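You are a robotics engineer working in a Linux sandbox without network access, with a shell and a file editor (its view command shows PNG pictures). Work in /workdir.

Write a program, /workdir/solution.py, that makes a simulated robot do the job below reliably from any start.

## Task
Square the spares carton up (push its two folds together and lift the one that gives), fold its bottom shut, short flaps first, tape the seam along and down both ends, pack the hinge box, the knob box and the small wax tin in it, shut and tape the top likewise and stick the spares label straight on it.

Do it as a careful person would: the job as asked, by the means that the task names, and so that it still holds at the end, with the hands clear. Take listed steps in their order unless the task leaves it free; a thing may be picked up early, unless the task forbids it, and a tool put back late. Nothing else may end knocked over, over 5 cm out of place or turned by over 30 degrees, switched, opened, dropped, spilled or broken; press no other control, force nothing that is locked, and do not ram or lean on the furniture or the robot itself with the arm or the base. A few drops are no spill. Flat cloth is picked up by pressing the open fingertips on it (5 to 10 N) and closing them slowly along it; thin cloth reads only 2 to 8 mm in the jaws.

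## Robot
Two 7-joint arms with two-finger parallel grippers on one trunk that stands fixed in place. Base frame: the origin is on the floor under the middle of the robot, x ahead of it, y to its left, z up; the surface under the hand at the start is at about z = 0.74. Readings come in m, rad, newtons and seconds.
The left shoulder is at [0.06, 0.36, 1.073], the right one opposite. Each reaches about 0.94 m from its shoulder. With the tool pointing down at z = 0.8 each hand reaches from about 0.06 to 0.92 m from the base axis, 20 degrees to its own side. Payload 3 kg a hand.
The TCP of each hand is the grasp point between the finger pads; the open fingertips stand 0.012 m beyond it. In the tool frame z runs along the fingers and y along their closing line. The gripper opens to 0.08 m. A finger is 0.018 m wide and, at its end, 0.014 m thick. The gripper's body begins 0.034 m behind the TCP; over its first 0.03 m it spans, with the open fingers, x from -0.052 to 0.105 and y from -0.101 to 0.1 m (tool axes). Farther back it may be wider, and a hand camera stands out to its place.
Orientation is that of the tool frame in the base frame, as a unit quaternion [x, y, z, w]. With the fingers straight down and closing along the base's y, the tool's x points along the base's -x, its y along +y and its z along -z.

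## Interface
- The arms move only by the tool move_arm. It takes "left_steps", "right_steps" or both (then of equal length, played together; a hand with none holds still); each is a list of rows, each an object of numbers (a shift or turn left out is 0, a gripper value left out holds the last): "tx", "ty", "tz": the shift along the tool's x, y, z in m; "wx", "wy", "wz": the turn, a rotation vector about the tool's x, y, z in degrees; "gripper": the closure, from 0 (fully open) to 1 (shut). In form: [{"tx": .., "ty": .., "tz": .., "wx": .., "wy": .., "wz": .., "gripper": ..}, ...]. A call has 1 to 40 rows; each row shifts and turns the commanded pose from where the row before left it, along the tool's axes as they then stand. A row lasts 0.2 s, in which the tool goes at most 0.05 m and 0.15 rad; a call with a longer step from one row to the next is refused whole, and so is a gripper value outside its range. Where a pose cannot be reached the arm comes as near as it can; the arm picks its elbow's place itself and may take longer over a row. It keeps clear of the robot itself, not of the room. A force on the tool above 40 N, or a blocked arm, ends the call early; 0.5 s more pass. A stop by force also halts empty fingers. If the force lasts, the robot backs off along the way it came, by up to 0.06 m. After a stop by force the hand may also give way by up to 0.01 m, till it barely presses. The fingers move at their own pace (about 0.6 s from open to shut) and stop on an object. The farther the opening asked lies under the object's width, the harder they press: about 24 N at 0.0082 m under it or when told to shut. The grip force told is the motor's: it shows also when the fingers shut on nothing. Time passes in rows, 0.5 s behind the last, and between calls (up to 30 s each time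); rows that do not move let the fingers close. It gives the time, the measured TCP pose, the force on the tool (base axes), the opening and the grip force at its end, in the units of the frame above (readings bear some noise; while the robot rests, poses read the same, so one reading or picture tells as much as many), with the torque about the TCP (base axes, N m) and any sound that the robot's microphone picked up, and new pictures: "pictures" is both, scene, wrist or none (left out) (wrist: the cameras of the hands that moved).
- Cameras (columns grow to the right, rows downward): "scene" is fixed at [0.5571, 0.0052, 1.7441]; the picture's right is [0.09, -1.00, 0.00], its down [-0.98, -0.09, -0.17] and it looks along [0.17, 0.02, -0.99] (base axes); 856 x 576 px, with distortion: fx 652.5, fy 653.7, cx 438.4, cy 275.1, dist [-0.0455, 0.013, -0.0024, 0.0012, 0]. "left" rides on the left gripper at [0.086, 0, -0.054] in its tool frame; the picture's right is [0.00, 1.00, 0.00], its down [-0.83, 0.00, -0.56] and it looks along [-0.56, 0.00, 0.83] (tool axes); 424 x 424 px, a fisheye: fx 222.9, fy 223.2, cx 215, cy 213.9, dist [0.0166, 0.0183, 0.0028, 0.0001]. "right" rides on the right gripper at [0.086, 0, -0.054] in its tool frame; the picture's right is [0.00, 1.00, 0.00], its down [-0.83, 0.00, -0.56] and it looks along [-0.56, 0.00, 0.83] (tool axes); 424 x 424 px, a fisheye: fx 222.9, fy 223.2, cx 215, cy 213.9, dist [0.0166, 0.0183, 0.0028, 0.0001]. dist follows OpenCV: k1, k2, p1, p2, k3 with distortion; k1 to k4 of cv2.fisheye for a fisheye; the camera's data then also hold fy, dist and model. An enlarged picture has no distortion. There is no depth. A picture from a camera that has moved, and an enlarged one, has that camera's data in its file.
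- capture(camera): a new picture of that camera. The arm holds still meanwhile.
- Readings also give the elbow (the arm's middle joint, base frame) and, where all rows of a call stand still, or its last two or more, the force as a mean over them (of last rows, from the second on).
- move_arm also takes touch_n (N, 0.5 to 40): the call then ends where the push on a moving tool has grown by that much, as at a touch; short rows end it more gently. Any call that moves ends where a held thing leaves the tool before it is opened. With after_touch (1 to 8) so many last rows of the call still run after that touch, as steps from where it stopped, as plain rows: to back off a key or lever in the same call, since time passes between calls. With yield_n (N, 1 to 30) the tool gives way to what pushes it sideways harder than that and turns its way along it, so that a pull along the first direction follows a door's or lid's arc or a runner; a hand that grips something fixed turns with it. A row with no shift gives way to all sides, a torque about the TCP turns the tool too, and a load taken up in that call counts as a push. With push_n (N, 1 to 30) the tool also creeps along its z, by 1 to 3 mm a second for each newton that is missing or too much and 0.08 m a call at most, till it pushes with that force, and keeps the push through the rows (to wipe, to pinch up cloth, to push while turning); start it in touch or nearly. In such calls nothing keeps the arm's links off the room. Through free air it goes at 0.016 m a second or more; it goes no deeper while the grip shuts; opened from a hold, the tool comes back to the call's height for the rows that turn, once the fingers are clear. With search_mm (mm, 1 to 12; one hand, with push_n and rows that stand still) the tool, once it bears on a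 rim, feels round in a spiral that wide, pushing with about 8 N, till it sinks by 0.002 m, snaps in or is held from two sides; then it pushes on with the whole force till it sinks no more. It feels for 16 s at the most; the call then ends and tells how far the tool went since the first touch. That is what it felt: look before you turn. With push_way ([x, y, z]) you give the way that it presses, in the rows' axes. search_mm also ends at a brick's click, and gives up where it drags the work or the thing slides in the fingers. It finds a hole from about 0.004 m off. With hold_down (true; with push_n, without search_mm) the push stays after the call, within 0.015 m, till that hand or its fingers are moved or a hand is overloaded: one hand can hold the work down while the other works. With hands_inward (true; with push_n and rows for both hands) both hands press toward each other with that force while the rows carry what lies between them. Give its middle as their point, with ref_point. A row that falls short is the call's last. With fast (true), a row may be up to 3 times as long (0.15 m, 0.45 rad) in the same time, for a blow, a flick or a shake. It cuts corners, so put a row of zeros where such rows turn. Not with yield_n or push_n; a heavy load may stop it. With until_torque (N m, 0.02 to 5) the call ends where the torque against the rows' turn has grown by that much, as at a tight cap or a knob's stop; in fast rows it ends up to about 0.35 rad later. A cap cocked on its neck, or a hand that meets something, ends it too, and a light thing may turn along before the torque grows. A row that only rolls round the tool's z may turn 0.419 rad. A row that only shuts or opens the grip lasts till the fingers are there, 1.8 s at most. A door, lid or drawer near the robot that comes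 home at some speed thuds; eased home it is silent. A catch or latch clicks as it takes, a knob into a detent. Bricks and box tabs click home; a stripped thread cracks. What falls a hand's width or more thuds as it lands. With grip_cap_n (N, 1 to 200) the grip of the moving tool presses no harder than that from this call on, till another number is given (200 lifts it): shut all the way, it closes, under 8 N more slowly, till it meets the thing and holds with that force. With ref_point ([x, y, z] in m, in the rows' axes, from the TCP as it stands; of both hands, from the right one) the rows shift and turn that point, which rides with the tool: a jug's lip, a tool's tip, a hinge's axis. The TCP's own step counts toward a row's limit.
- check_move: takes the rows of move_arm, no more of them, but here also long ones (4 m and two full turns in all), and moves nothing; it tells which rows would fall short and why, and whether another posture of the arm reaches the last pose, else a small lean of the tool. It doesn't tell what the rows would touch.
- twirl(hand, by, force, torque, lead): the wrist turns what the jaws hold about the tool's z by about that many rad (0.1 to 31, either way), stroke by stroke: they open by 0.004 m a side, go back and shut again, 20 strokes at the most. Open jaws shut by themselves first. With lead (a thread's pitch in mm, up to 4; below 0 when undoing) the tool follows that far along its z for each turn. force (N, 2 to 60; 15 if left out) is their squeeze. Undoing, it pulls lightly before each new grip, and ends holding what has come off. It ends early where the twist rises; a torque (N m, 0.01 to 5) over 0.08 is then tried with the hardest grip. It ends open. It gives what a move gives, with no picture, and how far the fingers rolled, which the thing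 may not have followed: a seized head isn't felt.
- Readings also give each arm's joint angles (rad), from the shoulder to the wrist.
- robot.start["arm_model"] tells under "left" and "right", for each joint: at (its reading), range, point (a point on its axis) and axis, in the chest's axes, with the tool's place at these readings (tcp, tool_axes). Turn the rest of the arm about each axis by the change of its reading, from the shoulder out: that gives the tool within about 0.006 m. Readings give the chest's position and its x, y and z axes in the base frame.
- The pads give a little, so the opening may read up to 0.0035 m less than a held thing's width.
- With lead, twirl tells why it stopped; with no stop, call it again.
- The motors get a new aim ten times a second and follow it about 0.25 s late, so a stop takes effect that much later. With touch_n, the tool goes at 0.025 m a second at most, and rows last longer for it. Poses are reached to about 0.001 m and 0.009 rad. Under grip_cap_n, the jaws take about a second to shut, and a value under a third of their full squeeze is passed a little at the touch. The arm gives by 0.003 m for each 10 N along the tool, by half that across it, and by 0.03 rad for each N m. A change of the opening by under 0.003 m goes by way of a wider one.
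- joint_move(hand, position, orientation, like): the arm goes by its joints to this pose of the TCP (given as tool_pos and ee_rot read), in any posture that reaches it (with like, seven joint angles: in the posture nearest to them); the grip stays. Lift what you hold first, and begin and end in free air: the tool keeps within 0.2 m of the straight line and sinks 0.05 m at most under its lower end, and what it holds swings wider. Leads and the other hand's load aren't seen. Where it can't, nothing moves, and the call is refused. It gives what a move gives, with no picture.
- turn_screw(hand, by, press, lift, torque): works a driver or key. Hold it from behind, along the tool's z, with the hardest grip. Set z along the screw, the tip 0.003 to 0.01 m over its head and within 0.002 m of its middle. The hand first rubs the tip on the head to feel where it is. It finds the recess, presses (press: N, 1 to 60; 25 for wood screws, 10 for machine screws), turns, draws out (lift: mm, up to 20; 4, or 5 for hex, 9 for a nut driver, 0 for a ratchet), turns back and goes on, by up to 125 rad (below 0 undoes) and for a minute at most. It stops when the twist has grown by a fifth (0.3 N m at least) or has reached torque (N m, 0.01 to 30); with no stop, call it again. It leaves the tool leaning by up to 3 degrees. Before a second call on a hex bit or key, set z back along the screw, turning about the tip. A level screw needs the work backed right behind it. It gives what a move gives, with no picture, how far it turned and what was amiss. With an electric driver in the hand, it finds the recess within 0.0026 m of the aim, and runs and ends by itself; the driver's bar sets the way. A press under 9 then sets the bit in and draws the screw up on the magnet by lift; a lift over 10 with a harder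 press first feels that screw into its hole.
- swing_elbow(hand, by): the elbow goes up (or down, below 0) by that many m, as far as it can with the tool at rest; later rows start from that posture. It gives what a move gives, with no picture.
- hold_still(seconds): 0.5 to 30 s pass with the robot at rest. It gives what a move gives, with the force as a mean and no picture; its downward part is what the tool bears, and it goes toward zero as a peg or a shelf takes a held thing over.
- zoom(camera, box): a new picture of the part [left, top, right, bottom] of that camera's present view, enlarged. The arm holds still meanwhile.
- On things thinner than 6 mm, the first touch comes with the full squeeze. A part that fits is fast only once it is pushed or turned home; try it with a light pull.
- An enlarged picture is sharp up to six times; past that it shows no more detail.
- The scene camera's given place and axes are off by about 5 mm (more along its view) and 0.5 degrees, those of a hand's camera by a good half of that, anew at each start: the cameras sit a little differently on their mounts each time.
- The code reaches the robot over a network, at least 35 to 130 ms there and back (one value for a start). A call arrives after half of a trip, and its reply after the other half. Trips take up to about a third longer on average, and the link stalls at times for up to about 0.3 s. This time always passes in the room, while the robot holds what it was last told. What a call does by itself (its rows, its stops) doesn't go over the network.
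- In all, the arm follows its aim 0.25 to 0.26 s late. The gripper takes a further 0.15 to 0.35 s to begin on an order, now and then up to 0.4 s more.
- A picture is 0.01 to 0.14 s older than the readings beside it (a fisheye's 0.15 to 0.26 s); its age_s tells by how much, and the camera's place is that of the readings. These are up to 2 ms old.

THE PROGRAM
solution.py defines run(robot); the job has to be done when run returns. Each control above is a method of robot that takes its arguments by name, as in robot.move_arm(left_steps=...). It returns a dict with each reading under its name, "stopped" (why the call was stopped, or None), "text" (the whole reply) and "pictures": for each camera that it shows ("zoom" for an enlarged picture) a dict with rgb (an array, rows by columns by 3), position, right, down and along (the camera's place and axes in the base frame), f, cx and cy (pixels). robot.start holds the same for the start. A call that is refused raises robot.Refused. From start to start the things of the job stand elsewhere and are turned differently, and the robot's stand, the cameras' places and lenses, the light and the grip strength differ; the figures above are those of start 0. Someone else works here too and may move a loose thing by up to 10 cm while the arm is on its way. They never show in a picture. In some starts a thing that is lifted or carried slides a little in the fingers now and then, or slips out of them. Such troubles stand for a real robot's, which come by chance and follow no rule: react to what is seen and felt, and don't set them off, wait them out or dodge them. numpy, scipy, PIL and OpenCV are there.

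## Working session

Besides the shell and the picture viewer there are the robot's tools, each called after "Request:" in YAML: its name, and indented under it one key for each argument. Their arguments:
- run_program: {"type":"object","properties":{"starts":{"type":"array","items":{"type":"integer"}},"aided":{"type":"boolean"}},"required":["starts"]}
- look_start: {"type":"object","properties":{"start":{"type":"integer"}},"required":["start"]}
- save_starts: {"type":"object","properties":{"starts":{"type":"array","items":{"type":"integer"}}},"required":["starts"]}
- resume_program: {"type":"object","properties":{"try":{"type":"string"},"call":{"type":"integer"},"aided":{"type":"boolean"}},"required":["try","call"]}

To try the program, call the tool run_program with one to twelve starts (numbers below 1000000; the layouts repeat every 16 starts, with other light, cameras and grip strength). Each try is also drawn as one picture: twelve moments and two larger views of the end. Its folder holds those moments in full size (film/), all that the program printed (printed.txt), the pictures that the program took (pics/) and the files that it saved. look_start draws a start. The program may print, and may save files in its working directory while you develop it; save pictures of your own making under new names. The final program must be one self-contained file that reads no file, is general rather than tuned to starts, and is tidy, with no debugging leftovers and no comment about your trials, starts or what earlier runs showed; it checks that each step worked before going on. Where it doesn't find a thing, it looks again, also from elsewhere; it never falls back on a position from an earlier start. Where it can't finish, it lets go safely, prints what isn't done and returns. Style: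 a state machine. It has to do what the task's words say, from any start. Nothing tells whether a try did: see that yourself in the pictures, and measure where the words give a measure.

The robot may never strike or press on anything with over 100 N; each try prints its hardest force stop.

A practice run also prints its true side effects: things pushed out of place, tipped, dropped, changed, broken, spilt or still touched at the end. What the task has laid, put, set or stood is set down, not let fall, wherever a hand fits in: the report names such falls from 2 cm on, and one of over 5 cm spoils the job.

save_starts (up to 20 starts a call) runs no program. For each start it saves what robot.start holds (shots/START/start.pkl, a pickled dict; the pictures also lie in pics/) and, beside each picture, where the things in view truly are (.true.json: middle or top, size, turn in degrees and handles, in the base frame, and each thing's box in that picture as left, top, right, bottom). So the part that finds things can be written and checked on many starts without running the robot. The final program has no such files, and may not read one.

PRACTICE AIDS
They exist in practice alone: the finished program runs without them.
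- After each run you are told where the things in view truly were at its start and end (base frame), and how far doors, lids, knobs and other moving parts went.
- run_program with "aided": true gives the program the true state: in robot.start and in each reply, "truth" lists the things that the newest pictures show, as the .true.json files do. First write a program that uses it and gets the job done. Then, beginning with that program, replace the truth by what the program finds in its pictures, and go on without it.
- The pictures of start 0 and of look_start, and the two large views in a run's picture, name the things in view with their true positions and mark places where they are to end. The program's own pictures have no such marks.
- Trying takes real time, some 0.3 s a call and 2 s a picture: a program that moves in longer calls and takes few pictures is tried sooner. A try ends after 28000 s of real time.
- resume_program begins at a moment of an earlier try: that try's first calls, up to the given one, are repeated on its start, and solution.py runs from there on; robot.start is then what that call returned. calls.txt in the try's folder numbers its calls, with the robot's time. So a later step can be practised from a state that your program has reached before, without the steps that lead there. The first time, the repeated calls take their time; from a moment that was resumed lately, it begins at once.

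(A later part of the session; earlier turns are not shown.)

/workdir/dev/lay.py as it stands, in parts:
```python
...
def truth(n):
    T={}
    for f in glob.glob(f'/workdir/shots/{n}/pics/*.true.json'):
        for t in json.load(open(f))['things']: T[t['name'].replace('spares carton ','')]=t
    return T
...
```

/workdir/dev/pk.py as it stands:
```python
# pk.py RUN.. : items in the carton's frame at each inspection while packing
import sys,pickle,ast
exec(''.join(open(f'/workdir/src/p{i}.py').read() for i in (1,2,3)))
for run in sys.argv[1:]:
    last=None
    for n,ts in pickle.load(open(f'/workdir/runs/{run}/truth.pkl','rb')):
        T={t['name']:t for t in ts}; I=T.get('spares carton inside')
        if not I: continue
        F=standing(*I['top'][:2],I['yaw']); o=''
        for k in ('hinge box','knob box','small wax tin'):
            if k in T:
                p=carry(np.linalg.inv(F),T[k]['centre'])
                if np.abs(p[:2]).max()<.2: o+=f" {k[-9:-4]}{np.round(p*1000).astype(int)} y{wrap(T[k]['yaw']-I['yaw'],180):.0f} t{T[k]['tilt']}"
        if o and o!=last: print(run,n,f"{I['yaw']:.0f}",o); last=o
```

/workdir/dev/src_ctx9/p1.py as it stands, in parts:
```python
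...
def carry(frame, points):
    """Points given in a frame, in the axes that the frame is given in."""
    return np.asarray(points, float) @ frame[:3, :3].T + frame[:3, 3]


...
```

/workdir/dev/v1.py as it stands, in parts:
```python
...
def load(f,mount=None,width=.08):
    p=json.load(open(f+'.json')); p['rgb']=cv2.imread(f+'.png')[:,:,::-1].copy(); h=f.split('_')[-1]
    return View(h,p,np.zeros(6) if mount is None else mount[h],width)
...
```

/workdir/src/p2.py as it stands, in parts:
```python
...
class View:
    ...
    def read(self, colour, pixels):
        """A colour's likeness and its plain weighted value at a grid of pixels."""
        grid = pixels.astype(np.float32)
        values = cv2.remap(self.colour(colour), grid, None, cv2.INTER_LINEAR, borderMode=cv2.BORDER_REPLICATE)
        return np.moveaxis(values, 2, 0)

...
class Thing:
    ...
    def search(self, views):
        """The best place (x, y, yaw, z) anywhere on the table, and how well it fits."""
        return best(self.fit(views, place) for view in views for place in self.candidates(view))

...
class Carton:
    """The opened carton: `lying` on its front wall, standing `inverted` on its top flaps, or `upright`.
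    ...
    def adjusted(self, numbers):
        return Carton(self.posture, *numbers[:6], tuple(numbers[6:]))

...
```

```bash
cd /workdir; python3 dev/lg.py 047_start261 183 236 | grep -v "fit green\|fit blue" | cut -c1-150; python3 dev/pk.py 047_start262
```

```text
183 t471 views<look_inside:824<look_inside:1652 L[.638 -.018 .95] f[0. -.2 .1] w49.8
INSIDE {'knob box': -80} truth {'knob box': ([-80, -28, 25], 0)}
185 t476 views<inspect:803<make_room:1409 L[.551 .159 1.119] f[-.7 -.2 -.4] w49.8 R[.551 -.144 1.12] f[.3 -.2 -.1] w39.8
187 t478 lift_elbow:241<inspect:806<make_room:1409 JM [.3 -.3 0. 2.3 .6 .8 -1.1] -> [.3 -.2 .1 2.3 .5 .7 -1.]
fit shaded card [.64 .009 -2.79 92.872 -2.396 -32.661 1.606 -2.891] score .72 from [.639 .007 -2.509]
fit shaded card [.64 .009 -2.794 92.876 -2.396 -32.66 1.599 -2.891] score .72 from [.64 .009 -2.79]
STATE pack after call 187 t478 upright
188 t481 stand_by<logged:1643 R[.55 -.291 1.099] f[.2 -.2 .4] w39.8
189 t484 views<close_in:792<pick_up:861 L[.795 .443 .885] f[0. .5 .2] w79.5
191 t487 pick_up<logged:1643 L[.797 .444 .8] f[1.7 -.6 -.1] w69.8
192 t490 pick_up<logged:1643 L[.796 .444 .766] f[-.4 -.3 .4] w69.8
193 t491 grip<pick_up L[.797 .444 .766] f[-.3 -.3 -1.1] w47.8 g30
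194 t493 pick_up<logged:1643 L[.796 .445 .826] f[0. .7 -1.3] w47.8
195 t499 pack:1387<logged:1643 L[.653 -.017 .937] f[-.1 .2 -1.6] w47.8
196 t506 pack:1389<logged:1643 L[.652 -.018 .784] f[.3 -.5 -1.3] w47.8
197 t507 grip<release L[.652 -.018 .784] f[.6 .8 -.6] w63.8
198 t510 leave_carton<logged:1643 L[.638 -.015 .95] f[.2 .2 .9] w63.8
STATE make_room after call 198 t510 upright
199 t511 views<look_inside:824<look_inside:1652 L[.639 -.016 .95] f[-.2 .1 -.2] w63.8
INSIDE {'knob box': -81, 'hinge box': 15} truth {'hinge box': ([16, -29, 21], 5), 'knob box': ([-80, -31, 25], 0)}
201 t516 shove:1425<make_room:1408<logged:1643 L[.627 -.015 .81] f[.8 -.3 .3] w.0
202 t518 shove:1426<make_room:1408<logged:1643 L[.627 -.016 .788] f[0. .4 .4] w.0 TOUCH 3 (
203 t520 push:248<shove:1427<make_room:1408 L[.627 -.016 .788] f[-2.2 -1.2 4.3] w.0
204 t522 shove:1428<make_room:1408<logged:1643 L[.649 -.016 .787] f[-2.6 1.1 3.4] w.0
205 t525 leave_carton:1398<shove:1433<make_room:1408 L[.638 -.016 .95] f[-.3 -.6 -.3] w.0
206 t526 views<look_inside:824<look_inside:1652 L[.639 -.016 .95] f[-.4 1. 0.] w.0 g22
INSIDE {'knob box': -72, 'hinge box': 32} truth {'hinge box': ([33, -28, 21], 6), 'knob box': ([-72, -31, 25], 0)}
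208 t530 shove:1425<make_room:1408<logged:1643 L[.628 -.015 .81] f[2.2 -.7 0.] w.0
209 t532 shove:1426<make_room:1408<logged:1643 L[.627 -.015 .794] f[-.9 -.1 -.5] w.0 TOUCH 2 (
210 t534 push:248<shove:1427<make_room:1408 L[.627 -.015 .787] f[-3.3 1.2 4.] w.0
211 t536 shove:1428<make_room:1408<logged:1643 L[.648 -.017 .787] f[-.6 0. 4.7] w.0
212 t539 leave_carton:1398<shove:1433<make_room:1408 L[.638 -.014 .95] f[-.1 -.6 -.3] w.0
213 t540 views<look_inside:824<look_inside:1652 L[.639 -.016 .95] f[0. -.7 -1.8] w.0 g22
INSIDE {'knob box': -72, 'hinge box': 47} truth {'hinge box': ([46, -30, 22], 0), 'knob box': ([-72, -32, 25], 0)}
215 t544 shove:1425<make_room:1408<logged:1643 L[.627 -.015 .811] f[1.5 .1 .5] w.0
216 t546 shove:1426<make_room:1408<logged:1643 L[.628 -.015 .788] f[.4 -.5 -.5] w.0 TOUCH 3 (
217 t549 push:248<shove:1427<make_room:1408 L[.627 -.016 .782] f[-.8 -1.7 3.1] w.0
218 t551 shove:1428<make_room:1408<logged:1643 L[.649 -.017 .781] f[-1.5 -.6 -.1] w.0
219 t554 leave_carton:1398<shove:1433<make_room:1408 L[.639 -.013 .951] f[0. .5 -.3] w.0
220 t555 views<look_inside:824<look_inside:1652 L[.638 -.016 .95] f[-.2 -.6 -.4] w.0 g23
INSIDE {'knob box': -78, 'hinge box': 50} truth {'hinge box': ([49, -28, 22], 0), 'knob box': ([-78, -26, 25], 0)}
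222 t559 shove:1425<make_room:1408<logged:1643 L[.628 -.015 .81] f[.8 -.6 -.2] w.0
223 t561 shove:1426<make_room:1408<logged:1643 L[.627 -.015 .792] f[.1 .1 .4] w.0 TOUCH 2 (
224 t563 push:248<shove:1427<make_room:1408 L[.627 -.015 .778] f[-.8 -.2 1.5] w.0
225 t565 shove:1428<make_room:1408<logged:1643 L[.648 -.016 .777] f[-.6 .9 2.4] w.0
226 t568 leave_carton:1398<shove:1433<make_room:1408 L[.638 -.014 .952] f[-.1 -.4 -.3] w.0
227 t569 views<look_inside:824<look_inside:1652 L[.638 -.016 .95] f[0. .1 0.] w.0 g23
INSIDE {'knob box': -79, 'hinge box': 50} truth {'hinge box': ([49, -26, 22], 0), 'knob box': ([-79, -24, 25], 0)}
229 t574 shove:1425<make_room:1408<logged:1643 L[.628 -.015 .81] f[-.3 -.7 -.5] w.0
230 t576 shove:1426<make_room:1408<logged:1643 L[.627 -.014 .78] f[-.1 .7 -.7] w.0 TOUCH 3 (
231 t578 push:248<shove:1427<make_room:1408 L[.628 -.015 .776] f[-1. 1.4 4.7] w.0
232 t580 shove:1428<make_room:1408<logged:1643 L[.648 -.017 .774] f[-2.1 -.9 3.3] w.0
233 t583 leave_carton:1398<shove:1433<make_room:1408 L[.639 -.015 .949] f[-.6 -.7 -3.1] w.0
234 t586 views<inspect:803<make_room:1409 L[.553 .162 1.119] f[-.1 .4 -3.6] w.0 R[.552 -.142 1.12] f[1.4 -.2 1.1] w39.8
236 t591 views<inspect:803<make_room:1409 L[.497 .11 1.12] f[.3 .9 -4.5] w.0 R[.496 -.091 1.12] f[-.5 .1 -.2] w39.8

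047_start262 2 -103  knob[-176   17   18] y-89 t0 l wax[-198  175   17] y-29 t0
047_start262 18 -103  knob[-199  -26   18] y-86 t0 l wax[-198  175   17] y-29 t0
047_start262 37 -103  l wax[-198  175   17] y-29 t0
047_start262 64 -92  knob[-196   15   18] y86 t0
047_start262 194 178  knob[47 26 25] y-88 t0
047_start262 202 178  knob[83 26 25] y-90 t0
047_start262 218 178  hinge[-10  25  21] y89 t5 knob[83 26 25] y-90 t0
047_start262 225 178  hinge[-19  26  21] y88 t6 knob[82 26 25] y-90 t0
047_start262 232 178  hinge[-4 25 20] y-88 t4 knob[83 26 25] y-90 t0
047_start262 239 178  hinge[-13  25  21] y-88 t5 knob[83 26 25] y-90 t0
047_start262 246 177  hinge[-1 25 18] y-87 t0 knob[83 26 25] y-89 t0
047_start262 253 177  hinge[-5 25 18] y-87 t0 knob[83 26 25] y-90 t0
047_start262 279 178  hinge[-5 25 18] y-88 t0 knob[83 26 25] y-90 t0
047_start262 286 177  hinge[ 6 25 18] y-87 t0 knob[83 26 25] y-89 t0
047_start262 293 178  hinge[-3 27 18] y-86 t0 knob[83 25 25] y-90 t0
047_start262 300 177  hinge[-3 27 19] y-86 t0 knob[83 25 25] y-90 t0
047_start262 307 176  hinge[-5 27 19] y-87 t0 knob[83 27 25] y-89 t0
047_start262 320 176  hinge[-5 27 18] y-87 t0 knob[83 27 25] y-89 t0 l wax[ 3 22 50] y32 t0
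047_start262 330 90  hinge[-4 27 18] y-87 t0 knob[83 26 25] y-89 t0 l wax[ 4 23 50] y32 t0
047_start262 336 91  hinge[-5 26 18] y-87 t0 knob[82 26 25] y-90 t0 l wax[ 3 22 50] y32 t0
047_start262 344 180  hinge[-5 27 19] y-88 t0 knob[83 26 25] y-90 t0 l wax[ 3 23 50] y31 t0
047_start262 353 -180  hinge[-5 27 18] y-87 t0 knob[83 27 25] y-90 t0 l wax[ 3 23 50] y32 t0
047_start262 361 -179  hinge[-5 27 18] y-87 t0 knob[83 28 25] y-90 t0 l wax[ 3 23 50] y32 t0
047_start262 400 -179  hinge[-6 27 18] y-87 t0 knob[82 28 25] y-89 t0 l wax[ 3 23 50] y32 t0
047_start262 429 -179  hinge[-5 27 18] y-87 t0 knob[83 27 25] y-90 t0 l wax[ 3 22 50] y32 t0
047_start262 451 -179  hinge[-6 27 18] y-87 t0 knob[82 27 25] y-90 t0 l wax[ 3 23 50] y32 t0
```

```bash
cd /workdir; python3 dev/fe.py '045*' | cut -c1-175; python3 dev/tp.py 047_start256 | cut -c1-170 | sed -n 1,60p
```

```text
228 inv y0.00 yaw-0 err[-2.1 -3.6] | [126.1  -0.2 -46.6] f1.5 | [125.5  -1.  -38.8] f4.7 rip | [107.    0.2  22.4] f0.1 rip w21.9 g41
228 upr y-0.00 yaw-0 err[3.  0.2] | [126.    0.2 -47.3] f2.0 | [125.    0.5 -39.8] f3.3 rip | [108.    0.2  22.2] f0.0 rip w22.0 g41
243 inv y-0.04 yaw-1 err[-3.3 -4.3] | [125.2  -2.5 -48.5] f0.4 | [124.5  -0.1 -39.2] f3.0 | [107.1   1.4  22.6] f-0.2 rip w21.8 g39
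243 upr y-0.05 yaw-0 err[2.9 0.4] | [125.7  -1.1 -46.4] f0.4 | [125.1  -1.9 -39. ] f4.8 rip | [108.2  -0.9  23.3] f-0.2 rip w21.9 g39
249 inv y-0.00 yaw-0 err[-2.  -2.9] | [126.8  -0.9 -46.3] f1.4 | [125.7  -0.7 -39.4] f3.9 rip | [107.9   0.1  22.2] f-0.3 rip w21.9 g34
249 upr y0.00 yaw0 err[ 3.9 -0.1] | [125.9   0.5 -45.8] f2.2 | [125.3   0.3 -40. ] f3.4 rip | [108.2   0.2  22.6] f0.2 rip w21.9 g34
252 inv y0.00 yaw-1 err[-1.8 -1.8] | [126.4  -0.9 -47.5] f1.6 | [126.1  -1.6 -37.3] f2.6 rip | [108.6  -0.6  22.9] f0.1 rip w21.9 g40
252 upr y0.00 yaw1 err[ 3.7 -0.8] | [125.8   0.9 -45.4] f0.4 | [125.2  -0.8 -38.8] f4.4 rip | [106.4  -1.3  22.9] f1.3 rip w21.7 g40
254 inv y0.04 yaw-1 err[-1.5 -2.2] | [128.   -2.4 -47.9] f1.8 | [127.1  -0.5 -38.5] f3.9 rip | [110.2   1.   22.7] f-0.2 rip w21.7 g34
254 upr y0.04 yaw0 err[3.6 0.4] | [126.4   0.4 -47.9] f2.0 | [125.4  -0.5 -39.4] f5.4 rip | [108.2   0.2  23. ] f0.1 rip w22.1 g34
#1 @179 inv x0.639 roller[0. 0.]: (137,-46)F-1,-4w2.2 (127,-46)F2,-4w2.2 (126,-39)F4,-5w2.2 (108,23)F-0,-4w2.2 (109,54)F-0,-3w2.2 (138,106)F0,-5w2.2
#2 @211 inv x0.640 roller[0. 0.]: (140,-48)F1,-4w2.1 (126,-47)F2,-4w2.1 (124,-40)F3,-4w2.0 (108,23)F-1,-5w2.1 (108,55)F-0,-4w2.1 (193,106)F-1,-5w2.1
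#3 @243 inv x0.635 roller[0. 0.]: (140,-47)F0,-5w2.2 (126,-46)F3,-4w2.2 (124,-39)F4,-5w2.0 (108,22)F-1,-4w2.0 (109,54)F-0,-4w2.0 (215,105)F-1,-5w2.0
#4 @276 inv x0.631 roller[0. 0.]: (140,-45)F0,-4w1.9 (126,-45)F3,-4w1.9 (124,-39)F4,-4w2.0r (108,22)F0,-4w1.9 (108,11)F-0,-0w1.9r (63,11)F2,5w1.9r L17.4 (-101,3)F0,-1w2.6
#5 @315 inv x0.631 roller[0. 0.]: (140,-47)F0,-3w2.2 (125,-47)F1,-5w2.2 (122,-39)F4,-5w2.4 (106,23)F1,-4w1.9 (106,55)F-1,-4w1.9 (225,107)F-0,-4w1.9
#6 @347 inv x0.631 roller[0. 0.]: (140,-46)F-0,-4w1.9 (125,-46)F2,-3w1.9 (125,-38)F4,-5w1.9 (107,23)F0,-4w1.9 (108,54)F0,-4w1.9 (225,106)F0,-5w1.9
```

```bash
cd /workdir; cat dev/tp.py; for r in 047_start263 047_start261 047_start266 045_start228 047_start264; do python3 dev/tp.py $r | cut -c1-420; done; grep -h "pick_up.*g[0-9]" runs/047_start26[13]/log.txt | cut -c1-130 | head
```

```text
# tp.py RUN [k..] : compact taping passes (roller position from the right hand's pose)
import sys,re,pickle,ast
exec(open('/workdir/src/p1.py').read()+open('/workdir/src/p2.py').read()+open('/workdir/src/p3.py').read())
run=sys.argv[1]; d=f'/workdir/runs/{run}'; J={n:r for n,t,r in pickle.load(open(d+'/joints.pkl','rb'))}
rows=list(map(ast.literal_eval,open(d+'/states.txt'))); L={int(m[1]):l for l in open(d+'/log.txt') if (m:=re.match(r'  (\d+) t',l))}; k=0
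for i,r in enumerate(rows):
    if r[1]!='tape_far_end': continue
    k+=1
    if sys.argv[2:] and str(k) not in sys.argv[2:]: continue
    D=dict((a[1],b) for a,b in r[2][1]); c=D['carton']; c=Carton(c[1],0,0,0).adjusted(c[2]); ro=np.array(D['roller'][1])
    o=f'#{k} @{r[0]} {c.posture[:3]} x{c.x:.3f} roller{np.round((ro-GUN_ROLLER)*1000,1)[:2]}:'
    for n in range(r[0],min(r[0]+30,max(L)+1)):
        l=L[n]
        if ('set_down' in l or 'views' in l) and n>r[0]: break
        h=re.search(r'HEARD ([a-z, ]*)',l); h=h[1].replace('rip','r').replace('snap','S').replace(', ','').strip() if h else ''
        if ' R[' in l:
            j=J[n]; H=pose(j['right_tool_pos'],Rotation.from_quat(j['right_ee_rot']).as_matrix()); p=(carry(np.linalg.inv(c.frame)@H@np.linalg.inv(GUN_GRASP),ro)-c.top*Z)*1000
            f=re.search(r' R\[.*?\] f\[(.*?)\] w([\d.]+)',l); F=[float(x) for x in f[1].split()]
            o+=f' ({p[0]:.0f},{p[2]:.0f})F{F[0]:.0f},{F[2]:.0f}w{f[2][1:]}{h}'
        elif 'push' in l: o+=' L'+re.search(r' f\[(.*?)\]',l)[1].split()[2]+h
    print(o)
#1 @102 inv x0.640 roller[0. 0.]: (141,-47)F0,-5w1.9 (127,-47)F2,-3w1.9 (127,-39)F3,-5w1.9 (109,22)F0,-4w1.9 (109,55)F1,-4w1.9 (149,106)F0,-4w1.9
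#2 @134 inv x0.639 roller[0. 0.]: (139,-47)F0,-3w1.7 (126,-47)F2,-4w1.7 (125,-40)F4,-4w1.7r (108,22)F0,-4w1.7 (108,8)F0,-1w1.7r (64,8)F1,3w1.7r L16.4 (-96,4)F0,-0w2.5rrrrr (-138,-9)F-0,-4w1.9 (-122,-11)F-4,-4w1.9 (-121,-49)F-5,-3w1.9rr (-120,-48)F-3,-4w2.0 (-122,-49)F-4,-4w2.0S (-151,54)F-0,-5w2.0 (163,104)F-0,-4w1.5
#3 @311 upr x0.641 roller[0. 0.]: (137,-46)F-0,-4w2.1 (126,-46)F2,-4w2.1 (125,-39)F3,-5w2.1 (110,23)F1,-4w2.1 (109,54)F0,-4w2.1 (136,184)F0,-4w2.1
#4 @343 upr x0.641 roller[0. 0.]: (139,-47)F-0,-4w2.1 (125,-46)F2,-3w2.1 (125,-39)F4,-5w2.1r (108,23)F0,-4w2.1r (108,9)F1,-1w2.1r (64,9)F0,3w2.1r L17.5 (-96,4)F-0,-0w2.6rrrrr (-136,-8)F-1,-3w1.9 (-124,-10)F-4,-4w1.9r (-124,-50)F-7,-3w1.9r (-124,-50)F-4,-4w1.8 (-126,-50)F-6,-3w1.8S (-154,54)F0,-4w1.8 (135,182)F-1,-5w1.8
#1 @123 inv x0.637 roller[0. 0.]: (138,-48)F-0,-4w1.9 (126,-48)F2,-2w1.9 (125,-38)F3,-4w1.9r (109,23)F0,-4w1.9 (107,9)F0,-1w1.9r (64,9)F0,4w1.9r L16.2 (-96,2)F0,1w2.7rrrr (-136,-9)F-1,-4w2.0r (-123,-11)F-3,-4w2.0r (-123,-48)F-4,-4w2.0r (-122,-48)F-3,-5w1.7 (-124,-49)F-5,-3w1.7S (-153,55)F-0,-5w1.7 (150,105)F0,-3w1.9
#1 @112 inv x0.639 roller[0. 0.]: (140,-47)F-1,-4w1.9 (129,-47)F2,-4w1.9 (128,-40)F4,-5w1.9r (111,23)F0,-5w1.9r (111,8)F-0,-1w1.9r (63,9)F1,2w1.9r L17.7 (-95,5)F0,-1w2.3rrrr (-137,-8)F0,-4w2.1r (-121,-10)F-5,-5w2.1r (-120,-49)F-4,-4w2.1r (-121,-49)F-2,-5w2.1 (-122,-49)F-6,-2w2.0S (-152,53)F-0,-5w2.0 (134,106)F1,-4w2.0
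#2 @290 upr x0.641 roller[0. 0.]: (139,-46)F0,-4w2.0 (128,-46)F2,-4w2.0 (127,-40)F4,-3w2.0r (111,22)F-0,-5w2.0r (110,8)F0,2w2.0r (64,8)F1,6w2.0r L16.4 (-95,2)F0,0w2.5rrrr (-138,-10)F-0,-3w1.9 (-122,-12)F-4,-3w1.9 (-121,-48)F-6,-4w1.9rr (-121,-49)F-3,-4w1.9 (-123,-49)F-4,-4w1.9S (-153,54)F-0,-5w1.9 (135,183)F1,-4w1.9
#1 @123 inv x0.643 roller[0. 0.]: (140,-47)F-1,-4w1.9 (126,-47)F2,-4w1.9 (126,-39)F5,-5w1.9r (107,22)F0,-4w1.9r (107,12)F0,1w1.9r (64,12)F2,7w1.9r L16.2 (-98,4)F1,1w2.5rrrr (-139,-10)F-1,-4w1.5r (-125,-13)F-4,-3w1.5r (-124,-48)F-5,-4w1.5r (-124,-47)F-3,-4w1.5 (-125,-46)F-4,-3w1.5S (-155,57)F-0,-4w1.5 (137,105)F-0,-4w1.5
#2 @277 upr x0.641 roller[0. 0.]: (140,-48)F0,-4w2.0 (126,-47)F2,-4w2.0 (125,-40)F3,-5w2.0r (108,22)F0,-4w2.0r (108,10)F1,1w2.0r (63,10)F2,5w2.0r L16.2 (-97,4)F0,1w2.5rrrrr (-140,-9)F-1,-4w1.8 (-124,-11)F-3,-5w1.8r (-123,-47)F-5,-4w1.8r (-124,-47)F-3,-4w1.8 (-125,-48)F-5,-4w1.8S (-157,56)F-0,-4w1.8 (136,185)F0,-4w1.8
#1 @112 inv x0.641 roller[0. 0.]: (142,-46)F-0,-4w1.6 (126,-45)F-1,-5w1.6 (125,-39)F4,-5w1.6 (109,21)F-0,-5w1.6 (110,55)F-0,-5w1.6 (151,106)F-1,-4w1.6
#2 @144 inv x0.640 roller[0. 0.]: (141,-46)F0,-3w2.1 (125,-46)F0,-5w2.1 (124,-39)F4,-4w2.1 (107,22)F-0,-4w2.1 (108,56)F1,-4w2.1 (153,107)F-0,-4w2.1
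#3 @177 inv x0.637 roller[0. 0.]: (139,-48)F-1,-4w2.2 (125,-48)F2,-3w2.2 (125,-39)F4,-4w2.2 (108,22)F-1,-4w2.2r (107,9)F0,-1w2.2r (64,9)F1,6w2.2r L16.6 (-97,2)F-1,-1w2.4rrrrr (-138,-11)F-0,-3w1.8 (-123,-11)F-3,-4w1.8r (-123,-49)F-4,-5w1.8rr (-123,-49)F-2,-4w1.8 (-124,-50)F-5,-4w2.0S (-154,55)F1,-5w2.0 (176,106)F0,-4w1.8
#4 @425 upr x0.640 roller[0. 0.]: (139,-47)F2,-4w2.0 (125,-46)F1,-5w2.0 (124,-38)F4,-4w2.0r (108,22)F-1,-4w2.0r (108,9)F-0,-1w2.0r (64,9)F1,4w2.0r L16.3 (-96,3)F1,1w2.5rrrrr (-136,-8)F0,-4w1.8 (-124,-10)F-4,-4w1.8r (-123,-48)F-2,-4w1.8r (-123,-49)F-2,-4w2.0 (-124,-49)F-6,-4w2.0S (-154,54)F-1,-4w2.0 (137,185)F-0,-5w1.9
  23 t57 grip:229<pick_up:866<clear_space:987 L[0.841 0.162 0.767] f[ 0.3  0.2 -0.3] w49.8 g30
  34 t83 grip:229<pick_up:866<clear_space:987 L[0.915 0.369 0.774] f[-0.6  0.1 -0.2] w54.5 g30
  119 t290 grip:229<pick_up:866<fetch_gun:1301 R[ 0.66  -0.41   0.769] f[-0.9  0.1  1.2] w21.9 g30 [left_still pressing with: 17]
  169 t438 grip:229<pick_up:866<pack:1386 L[0.697 0.305 0.772] f[ 0.3 -0.3  0.6] w51.7 g30
  193 t491 grip:229<pick_up:866<pack:1386 L[0.797 0.444 0.766] f[-0.3 -0.3 -1.1] w47.8 g30
  13 t37 grip:229<pick_up:866<clear_space:987 L[0.7   0.307 0.772] f[-0.3  0.2 -0.5] w51.7 g34
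  98 t241 grip:229<pick_up:866<fetch_gun:1301 R[ 0.624 -0.378  0.769] f[-0.7 -0.1  2.5] w21.9 g35 [left_still pressing with: 17]
  130 t322 grip:229<pick_up:866<fetch_gun:1301 R[ 0.623 -0.377  0.768] f[0.3 0.1 0.9] w21.7 g35 [left_still pressing with: 17]
  181 t471 grip:229<pick_up:866<pack:1386 L[0.698 0.525 0.772] f[ 0.   0.4 -0.1] w51.7 g35
  204 t525 grip:229<pick_up:866<pack:1386 L[0.604 0.421 0.766] f[ 1.1 -0.1 -0.5] w48.0 g35
```

```bash
cd /workdir; cat > dev/hs.py <<'E'
# hs.py GLOB.. : left hand's hold and flap angles for each taping pass
import sys,glob,re,pickle,ast
exec(''.join(open(f'/workdir/src/p{i}.py').read() for i in (1,2,3)))
np.set_printoptions(precision=1,suppress=True,linewidth=200)
for d in sorted(f for g in sys.argv[1:] for f in glob.glob('/workdir/runs/'+g)):
    L=open(d+'/log.txt').read().splitlines(); T=pickle.load(open(d+'/truth.pkl','rb')); J={j[0]:j[2] for j in pickle.load(open(d+'/joints.pkl','rb'))}
    S={(r[0],r[1]):r for r in map(ast.literal_eval,open(d+'/states.txt'))}
    for i,l in enumerate(L):
        if l.startswith('STATE tape_far_end'):
            n=int(l.split()[4]); c=[v for k,v in S[n,'tape_far_end'][2][1] if k[1]=='carton'][0]; C=Carton(c[1],0,0,0).adjusted(c[2])
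            h=[x for x in L[:i] if 'hold_down' in x and 'push' in x][-1]; k=int(h.split()[0])
            p=lambda m:(carry(np.linalg.inv(C.frame),J[m]['left_tool_pos'])-C.top*Z)*1000
            ts=[t for m,ts in T if k<=m<=n for t in ts if 'now' in t and ('flap' in t['name'])]
            fl={''.join(w[0] for w in t['name'].split()[2:4]):round(t['now'],1) for t in ts if t['now']>30}
            print(d[-3:],c[1][:3],p(k),p(n),p(n+2),re.search(r'f\[.*?\] w[\d.]+',h)[0],f'shear{C.shear:.1f}',fl,''.join('r' if 'rip' in L[i+j] else '-' for j in (2,3)))
E
python3 dev/hs.py '047*' '045*'
```

```text
228 inv [-30.3  -1.   14.1] [-30.2  -1.3  14.1] [-30.2  -1.4  14.1] f[-0.2 -0.7 16.3] w30.4 shear87.6 {'lb': 90.0, 'bb': 90.3, 'fb': 90.3, 'rb': 90.0} rr
228 upr [-30.2  -2.3  13.8] [-29.9  -2.5  13.8] [-29.8  -2.6  13.8] f[-3.5  2.3 17.8] w30.5 shear92.3 {'rt': 90.0, 'ft': 90.3, 'bt': 90.3, 'lt': 90.0, 'fb': 90.0, 'bb': 90.0, 'lb': 89.7} rr
243 inv [-31.2  -1.5  14. ] [-30.9  -1.5  14. ] [-30.9  -1.4  14. ] f[-1.4 -1.  17.5] w30.3 shear88.1 {'lb': 90.0, 'bb': 90.3, 'fb': 90.3, 'rb': 90.0} -r
243 upr [-29.6   0.3  13.9] [-29.5   0.1  13.9] [-29.5   0.1  13.9] f[-1.7  4.5 16.2] w30.3 shear92.7 {'rt': 90.0, 'bt': 90.3, 'ft': 90.3, 'lt': 90.0, 'bb': 90.0, 'fb': 90.0, 'lb': 89.7} rr
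249 inv [-29.6  -1.4  14. ] [-29.5  -1.9  14. ] [-29.5  -1.9  14. ] f[-1.   0.8 16.5] w30.4 shear87.4 {'lb': 90.0, 'fb': 90.3, 'bb': 90.3, 'rb': 90.0} rr
249 upr [-30.9  -1.   14.2] [-30.7  -1.2  14.2] [-30.7  -1.2  14.2] f[-2.   1.5 17.8] w30.6 shear92.4 {'rt': 90.0, 'bt': 90.3, 'ft': 90.3, 'lt': 90.0, 'bb': 90.0, 'fb': 90.0, 'lb': 89.7} rr
252 inv [-31.2  -1.   14. ] [-31.2  -1.   14. ] [-31.2  -1.   14. ] f[-3.2  0.8 18. ] w30.3 shear88.3 {'lb': 90.0, 'fb': 90.3, 'bb': 90.3, 'rb': 90.0} rr
252 upr [-30.2   0.3  14. ] [-30.1   0.   14. ] [-30.1   0.   14. ] f[-1.3  2.3 18.3] w31.4 shear91.6 {'rt': 90.0, 'bt': 90.3, 'ft': 90.3, 'lt': 90.0, 'rb': 89.7, 'bb': 90.0, 'fb': 90.0, 'lb': 89.7} rr
254 inv [-30.1  -2.1  14. ] [-29.9  -1.7  14. ] [-29.9  -1.7  14. ] f[-2.4  0.5 17.9] w31.1 shear87.5 {'lb': 90.0, 'fb': 90.3, 'bb': 90.3, 'rb': 90.0} rr
254 upr [-30.   -1.4  14.1] [-29.8  -1.5  14.1] [-29.8  -1.6  14.1] f[-2.1  1.9 16.4] w30.5 shear92.7 {'rt': 90.0, 'bt': 90.3, 'ft': 90.3, 'lt': 90.0, 'bb': 90.0, 'fb': 90.0, 'lb': 89.7} rr
256 inv [-31.1  -0.8  14.1] [-30.9  -1.4  13.9] [-31.   -1.4  13.9] f[-0.1  0.4 16.6] w30.4 shear87.4 {'lb': 90.0, 'fb': 90.3, 'bb': 90.3, 'rb': 90.0} --
256 inv [-30.8  -1.7  14.2] [-30.6  -1.8  13.9] [-30.6  -1.8  13.9] f[-2.9  2.1 18.5] w29.9 shear88.6 {'lb': 90.0, 'fb': 90.3, 'bb': 90.3, 'rb': 90.0} --
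256 inv [-31.2  -1.3  14. ] [-30.8  -1.4  14. ] [-30.8  -1.4  14. ] f[-3.1  1.1 17.4] w29.6 shear88.7 {'lb': 90.0, 'fb': 90.3, 'bb': 90.3, 'rb': 90.0} --
256 inv [-30.5  -1.3  14. ] [-30.2  -1.2  14. ] [-30.2  -1.2  14. ] f[-4.6  1.  18.6] w30.5 shear88.7 {'lb': 90.0, 'fb': 90.3, 'bb': 90.3, 'rb': 90.0} r-
256 inv [-29.5  -2.9  14.2] [-29.4  -2.9  14.2] [-29.4  -2.9  14.2] f[-1.4  1.3 17.8] w31.5 shear88.1 {'lb': 90.0, 'fb': 90.3, 'bb': 90.3, 'rb': 90.0} --
256 inv [-29.9   0.4  13.9] [-29.4   0.3  13.9] [-29.4   0.3  13.9] f[-4.6  2.2 18. ] w31.5 shear87.9 {'lb': 90.0, 'fb': 90.3, 'bb': 90.3, 'rb': 90.0} --
258 inv [-31.4  -0.9  13.9] [-31.2  -1.   13.9] [-31.2  -1.   13.9] f[-1.4 -0.3 16.9] w30.9 shear86.9 {'lb': 90.0, 'bb': 90.3, 'fb': 90.3, 'rb': 90.0} rr
258 upr [-29.8  -1.2  13.9] [-29.7  -1.2  13.9] [-29.7  -1.2  13.9] f[-0.3  0.3 17.4] w30.0 shear92.7 {'rt': 90.0, 'bt': 90.3, 'ft': 90.3, 'lt': 90.0, 'rb': 89.7, 'bb': 90.0, 'fb': 90.0, 'lb': 89.7} --
258 upr [-31.2  -1.6  13.8] [-30.9  -1.8  13.8] [-30.9  -1.9  13.8] f[-4.5  2.3 18.3] w30.1 shear92.2 {'rt': 90.0, 'bt': 90.3, 'ft': 90.3, 'lt': 90.0, 'rb': 89.7, 'bb': 90.0, 'fb': 90.0, 'lb': 89.7} rr
261 inv [-30.5  -1.7  14.1] [-30.4  -2.1  14.1] [-30.4  -2.1  14.1] f[-2.4  0.7 16.7] w31.0 shear87.8 {'lb': 90.0, 'bb': 90.3, 'fb': 90.3, 'rb': 90.0} r-
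262 inv [-31.6  -0.4  14.3] [-31.7  -0.9  14.3] [-31.7  -0.9  14.3] f[-1.1  1.2 17.2] w30.7 shear87.5 {'lb': 90.0, 'bb': 90.3, 'fb': 90.3, 'rb': 90.0} rr
262 upr [-30.9   0.2  13.9] [-30.7   0.   13.9] [-30.7   0.   13.9] f[-1.6  2.2 17.1] w30.8 shear92.2 {'rt': 90.0, 'bt': 90.3, 'ft': 90.3, 'lt': 90.0, 'bb': 90.0, 'fb': 90.0, 'lb': 89.7} rr
263 inv [-30.4  -1.   14.2] [-30.5  -0.9  14.2] [-30.5  -0.9  14.2] f[-3.1  0.4 17.1] w31.0 shear86.8 {'lb': 90.0, 'fb': 90.3, 'bb': 90.3, 'rb': 90.0} --
263 inv [-30.3  -1.5  14. ] [-30.   -1.8  14. ] [-30.   -1.8  14. ] f[-2.8  1.1 15.6] w30.4 shear88.6 {'lb': 90.0, 'fb': 90.3, 'bb': 90.3, 'rb': 90.0} r-
263 upr [-30.5  -0.4  14. ] [-30.3  -0.5  14. ] [-30.4  -0.6  14. ] f[-3.3  0.9 18.1] w30.5 shear92.6 {'rt': 90.0, 'bt': 90.3, 'ft': 90.3, 'lt': 90.0, 'rb': 89.7, 'bb': 90.0, 'fb': 90.0} --
263 upr [-30.5  -0.8  14. ] [-30.3  -0.9  14. ] [-30.2  -0.9  14. ] f[-1.3  2.6 16.6] w30.5 shear92.1 {'rt': 90.0, 'bt': 90.3, 'ft': 90.3, 'lt': 90.0, 'rb': 89.7, 'bb': 90.0, 'fb': 90.0} rr
264 inv [-29.8  -1.9  14. ] [-29.5  -2.2  14. ] [-29.5  -2.2  14. ] f[-3.   0.2 16.3] w30.3 shear88.8 {'lb': 90.0, 'bb': 90.3, 'fb': 90.3, 'rb': 90.0} --
264 inv [-31.4  -1.5  13.9] [-31.4  -2.   13.9] [-31.5  -2.   13.9] f[ 0.1  0.7 17.1] w30.4 shear89.0 {'lb': 90.0, 'fb': 90.3, 'bb': 90.3, 'rb': 90.0} --
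264 inv [-31.4  -0.9  14.1] [-31.2  -0.8  14.1] [-31.1  -0.8  14.1] f[-6.   0.9 18.6] w30.3 shear89.0 {'lb': 90.0, 'fb': 90.3, 'bb': 90.3, 'rb': 90.0} -r
264 upr [-30.1  -1.3  13.9] [-30.   -1.5  13.9] [-30.   -1.6  13.9] f[ 0.   2.1 16.6] w30.6 shear91.3 {'rt': 90.0, 'bt': 90.3, 'ft': 90.3, 'lt': 90.0, 'rb': 89.7, 'bb': 90.0, 'fb': 90.0} rr
266 inv [-30.7  -0.9  13.9] [-30.7  -0.9  14. ] [-30.7  -0.9  14. ] f[-0.4 -0.3 16.2] w30.6 shear87.8 {'lb': 90.0, 'fb': 90.3, 'bb': 90.3, 'rb': 90.0} rr
266 upr [-31.   -1.5  14. ] [-30.6  -1.8  14. ] [-30.5  -1.8  14. ] f[-4.   3.4 17.7] w30.7 shear92.9 {'rt': 90.0, 'bt': 90.3, 'ft': 90.3, 'lt': 90.0, 'bb': 90.0, 'fb': 90.0, 'lb': 89.7} rr
```

```bash
cd /workdir; grep -h "  P " runs/048*/log.txt | cut -c1-140; cat > dev/mo.py <<'E'
# mo.py GLOB.. : torque at the far wall
import sys,glob,re,pickle,ast
import numpy as np
np.set_printoptions(precision=2,suppress=True,linewidth=200)
R={}
for d in sorted(f for g in sys.argv[1:] for f in glob.glob('/workdir/runs/'+g)):
    L=open(d+'/log.txt').read().splitlines(); J={j[0]:j[2] for j in pickle.load(open(d+'/joints.pkl','rb'))}
    for i,l in enumerate(L):
        if l.startswith('STATE tape_far_end'):
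            n=int(l.split()[4]); k=''.join('r' if 'rip' in L[i+j] else '-' for j in (2,3))
            M=[np.array(J[n+j]['right_moment']) for j in (0,1,2,3)]
            F=[np.array(re.search(r' f\[(.*?)\]',L[i+j])[1].split(),float) for j in (1,2)]
            R.setdefault(k,[]).append(np.r_[(M[0]+M[3])/2,M[1],M[2],F[0],F[1]])
for k,v in R.items(): print(k,len(v),np.round(np.mean(v,0),3))
E
python3 dev/mo.py '047*' '045*'
```

```text
  P lifted t32 w21.9 (array([-0.6,  1.3, 29.8]), 81.0, 0, [0.799, 0.858]) hand yaw 81
  P waited t36 w21.9 (array([-0.7,  1.3, 29.8]), 81.0, 0, [0.799, 0.858]) hand yaw 81
  P over t42 w21.9 (array([-1.2,  1.1, 29.5]), 0.0, 0, [1.002, 1.062]) hand yaw 0
  P 45 t48 w21.9 (array([-1.2,  1.5, 29.8]), 0.0, 90, [0.966, 1.272]) hand yaw -0
  P 80 t51 w21.9 (array([-0.5,  1.2, 29.8]), -1.0, 90, [0.95, 1.274]) hand yaw -0
  P back t58 w21.9 (array([-0.8,  1.4, 29.5]), 0.0, 0, [1.001, 1.06]) hand yaw 0
  P lifted t33 w21.9 (array([-0.6,  1.4, 27.7]), 93.0, 1, [0.794, 0.859]) hand yaw 93
  P waited t37 w21.9 (array([-0.6,  1.4, 27.7]), 93.0, 1, [0.794, 0.859]) hand yaw 93
  P over t43 w21.9 (array([-0.5,  1.2, 27.1]), 0.0, 1, [0.997, 1.063]) hand yaw -0
  P 45 t48 w21.9 (array([-0.5,  1.2, 27. ]), 2.0, 91, [0.968, 1.274]) hand yaw 0
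  P 80 t52 w21.9 (array([-0.5,  1.7, 26.9]), 6.0, 91, [0.949, 1.274]) hand yaw -1
  P back t59 w21.9 (array([-0.5,  1.2, 27. ]), 0.0, 2, [0.993, 1.061]) hand yaw 0
  P lifted t33 w21.8 (array([-1.4,  1.6, 27.7]), 96.0, 0, [0.799, 0.858]) hand yaw 96
  P waited t37 w21.8 (array([-1.4,  1.6, 27.6]), 96.0, 0, [0.799, 0.858]) hand yaw 96
  P over t44 w21.8 (array([-1.8,  1.1, 27.8]), 0.0, 1, [0.998, 1.059]) hand yaw 0
  P 45 t49 w21.8 (array([-1.7,  1.6, 26.9]), 2.0, 91, [0.967, 1.274]) hand yaw -0
  P 80 t53 w21.8 (array([-1.4,  1.8, 26.5]), 9.0, 91, [0.95, 1.276]) hand yaw -1
  P back t60 w21.8 (array([-1.3,  1.4, 27.4]), 0.0, 2, [0.993, 1.062]) hand yaw -0
rr 17 [-0.    0.12  0.   -0.01 -0.17  0.01 -0.02 -0.64  0.01  1.59 -0.05 -4.2   4.2  -0.15 -4.66]
-r 2 [-0.01  0.13 -0.01  0.   -0.01  0.01 -0.04 -0.57 -0.04  1.35  0.15 -3.75  3.5  -0.15 -5.05]
-- 10 [-0.01  0.13 -0.   -0.06 -0.17 -0.02 -0.11 -0.48 -0.05  1.68 -0.02 -4.    3.5  -0.61 -4.71]
r- 3 [ 0.01  0.13  0.01 -0.04 -0.24 -0.06 -0.09 -0.55 -0.09  2.27 -0.27 -3.1   3.97 -0.5  -4.17]
```

```bash
cd /workdir; ls runs/048_start256/pics/*.png | tr '\n' ' '; python3 - <<'E'
import glob,cv2,numpy as np
rows=[]
for r in ('228','256','258'):
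    fs=sorted(glob.glob(f'runs/048_start{r}/pics/*right.png'))[-6:]
    rows.append(np.hstack([cv2.imread(fs[i]) for i in (0,4,5)]))
cv2.imwrite('pics/m.png',np.vstack(rows)[:848])
E
```

```text
runs/048_start256/pics/000_left.png runs/048_start256/pics/000_right.png runs/048_start256/pics/000_scene.png runs/048_start256/pics/002_left.png runs/048_start256/pics/002_right.png runs/048_start256/pics/005_left.png runs/048_start256/pics/005_right.png runs/048_start256/pics/008_left.png runs/048_start256/pics/008_right.png runs/048_start256/pics/012_right.png runs/048_start256/pics/018_right.png runs/048_start256/pics/023_right.png runs/048_start256/pics/026_right.png runs/048_start256/pics/029_right.png runs/048_start256/pics/031_right.png runs/048_start256/pics/034_right.png 
```

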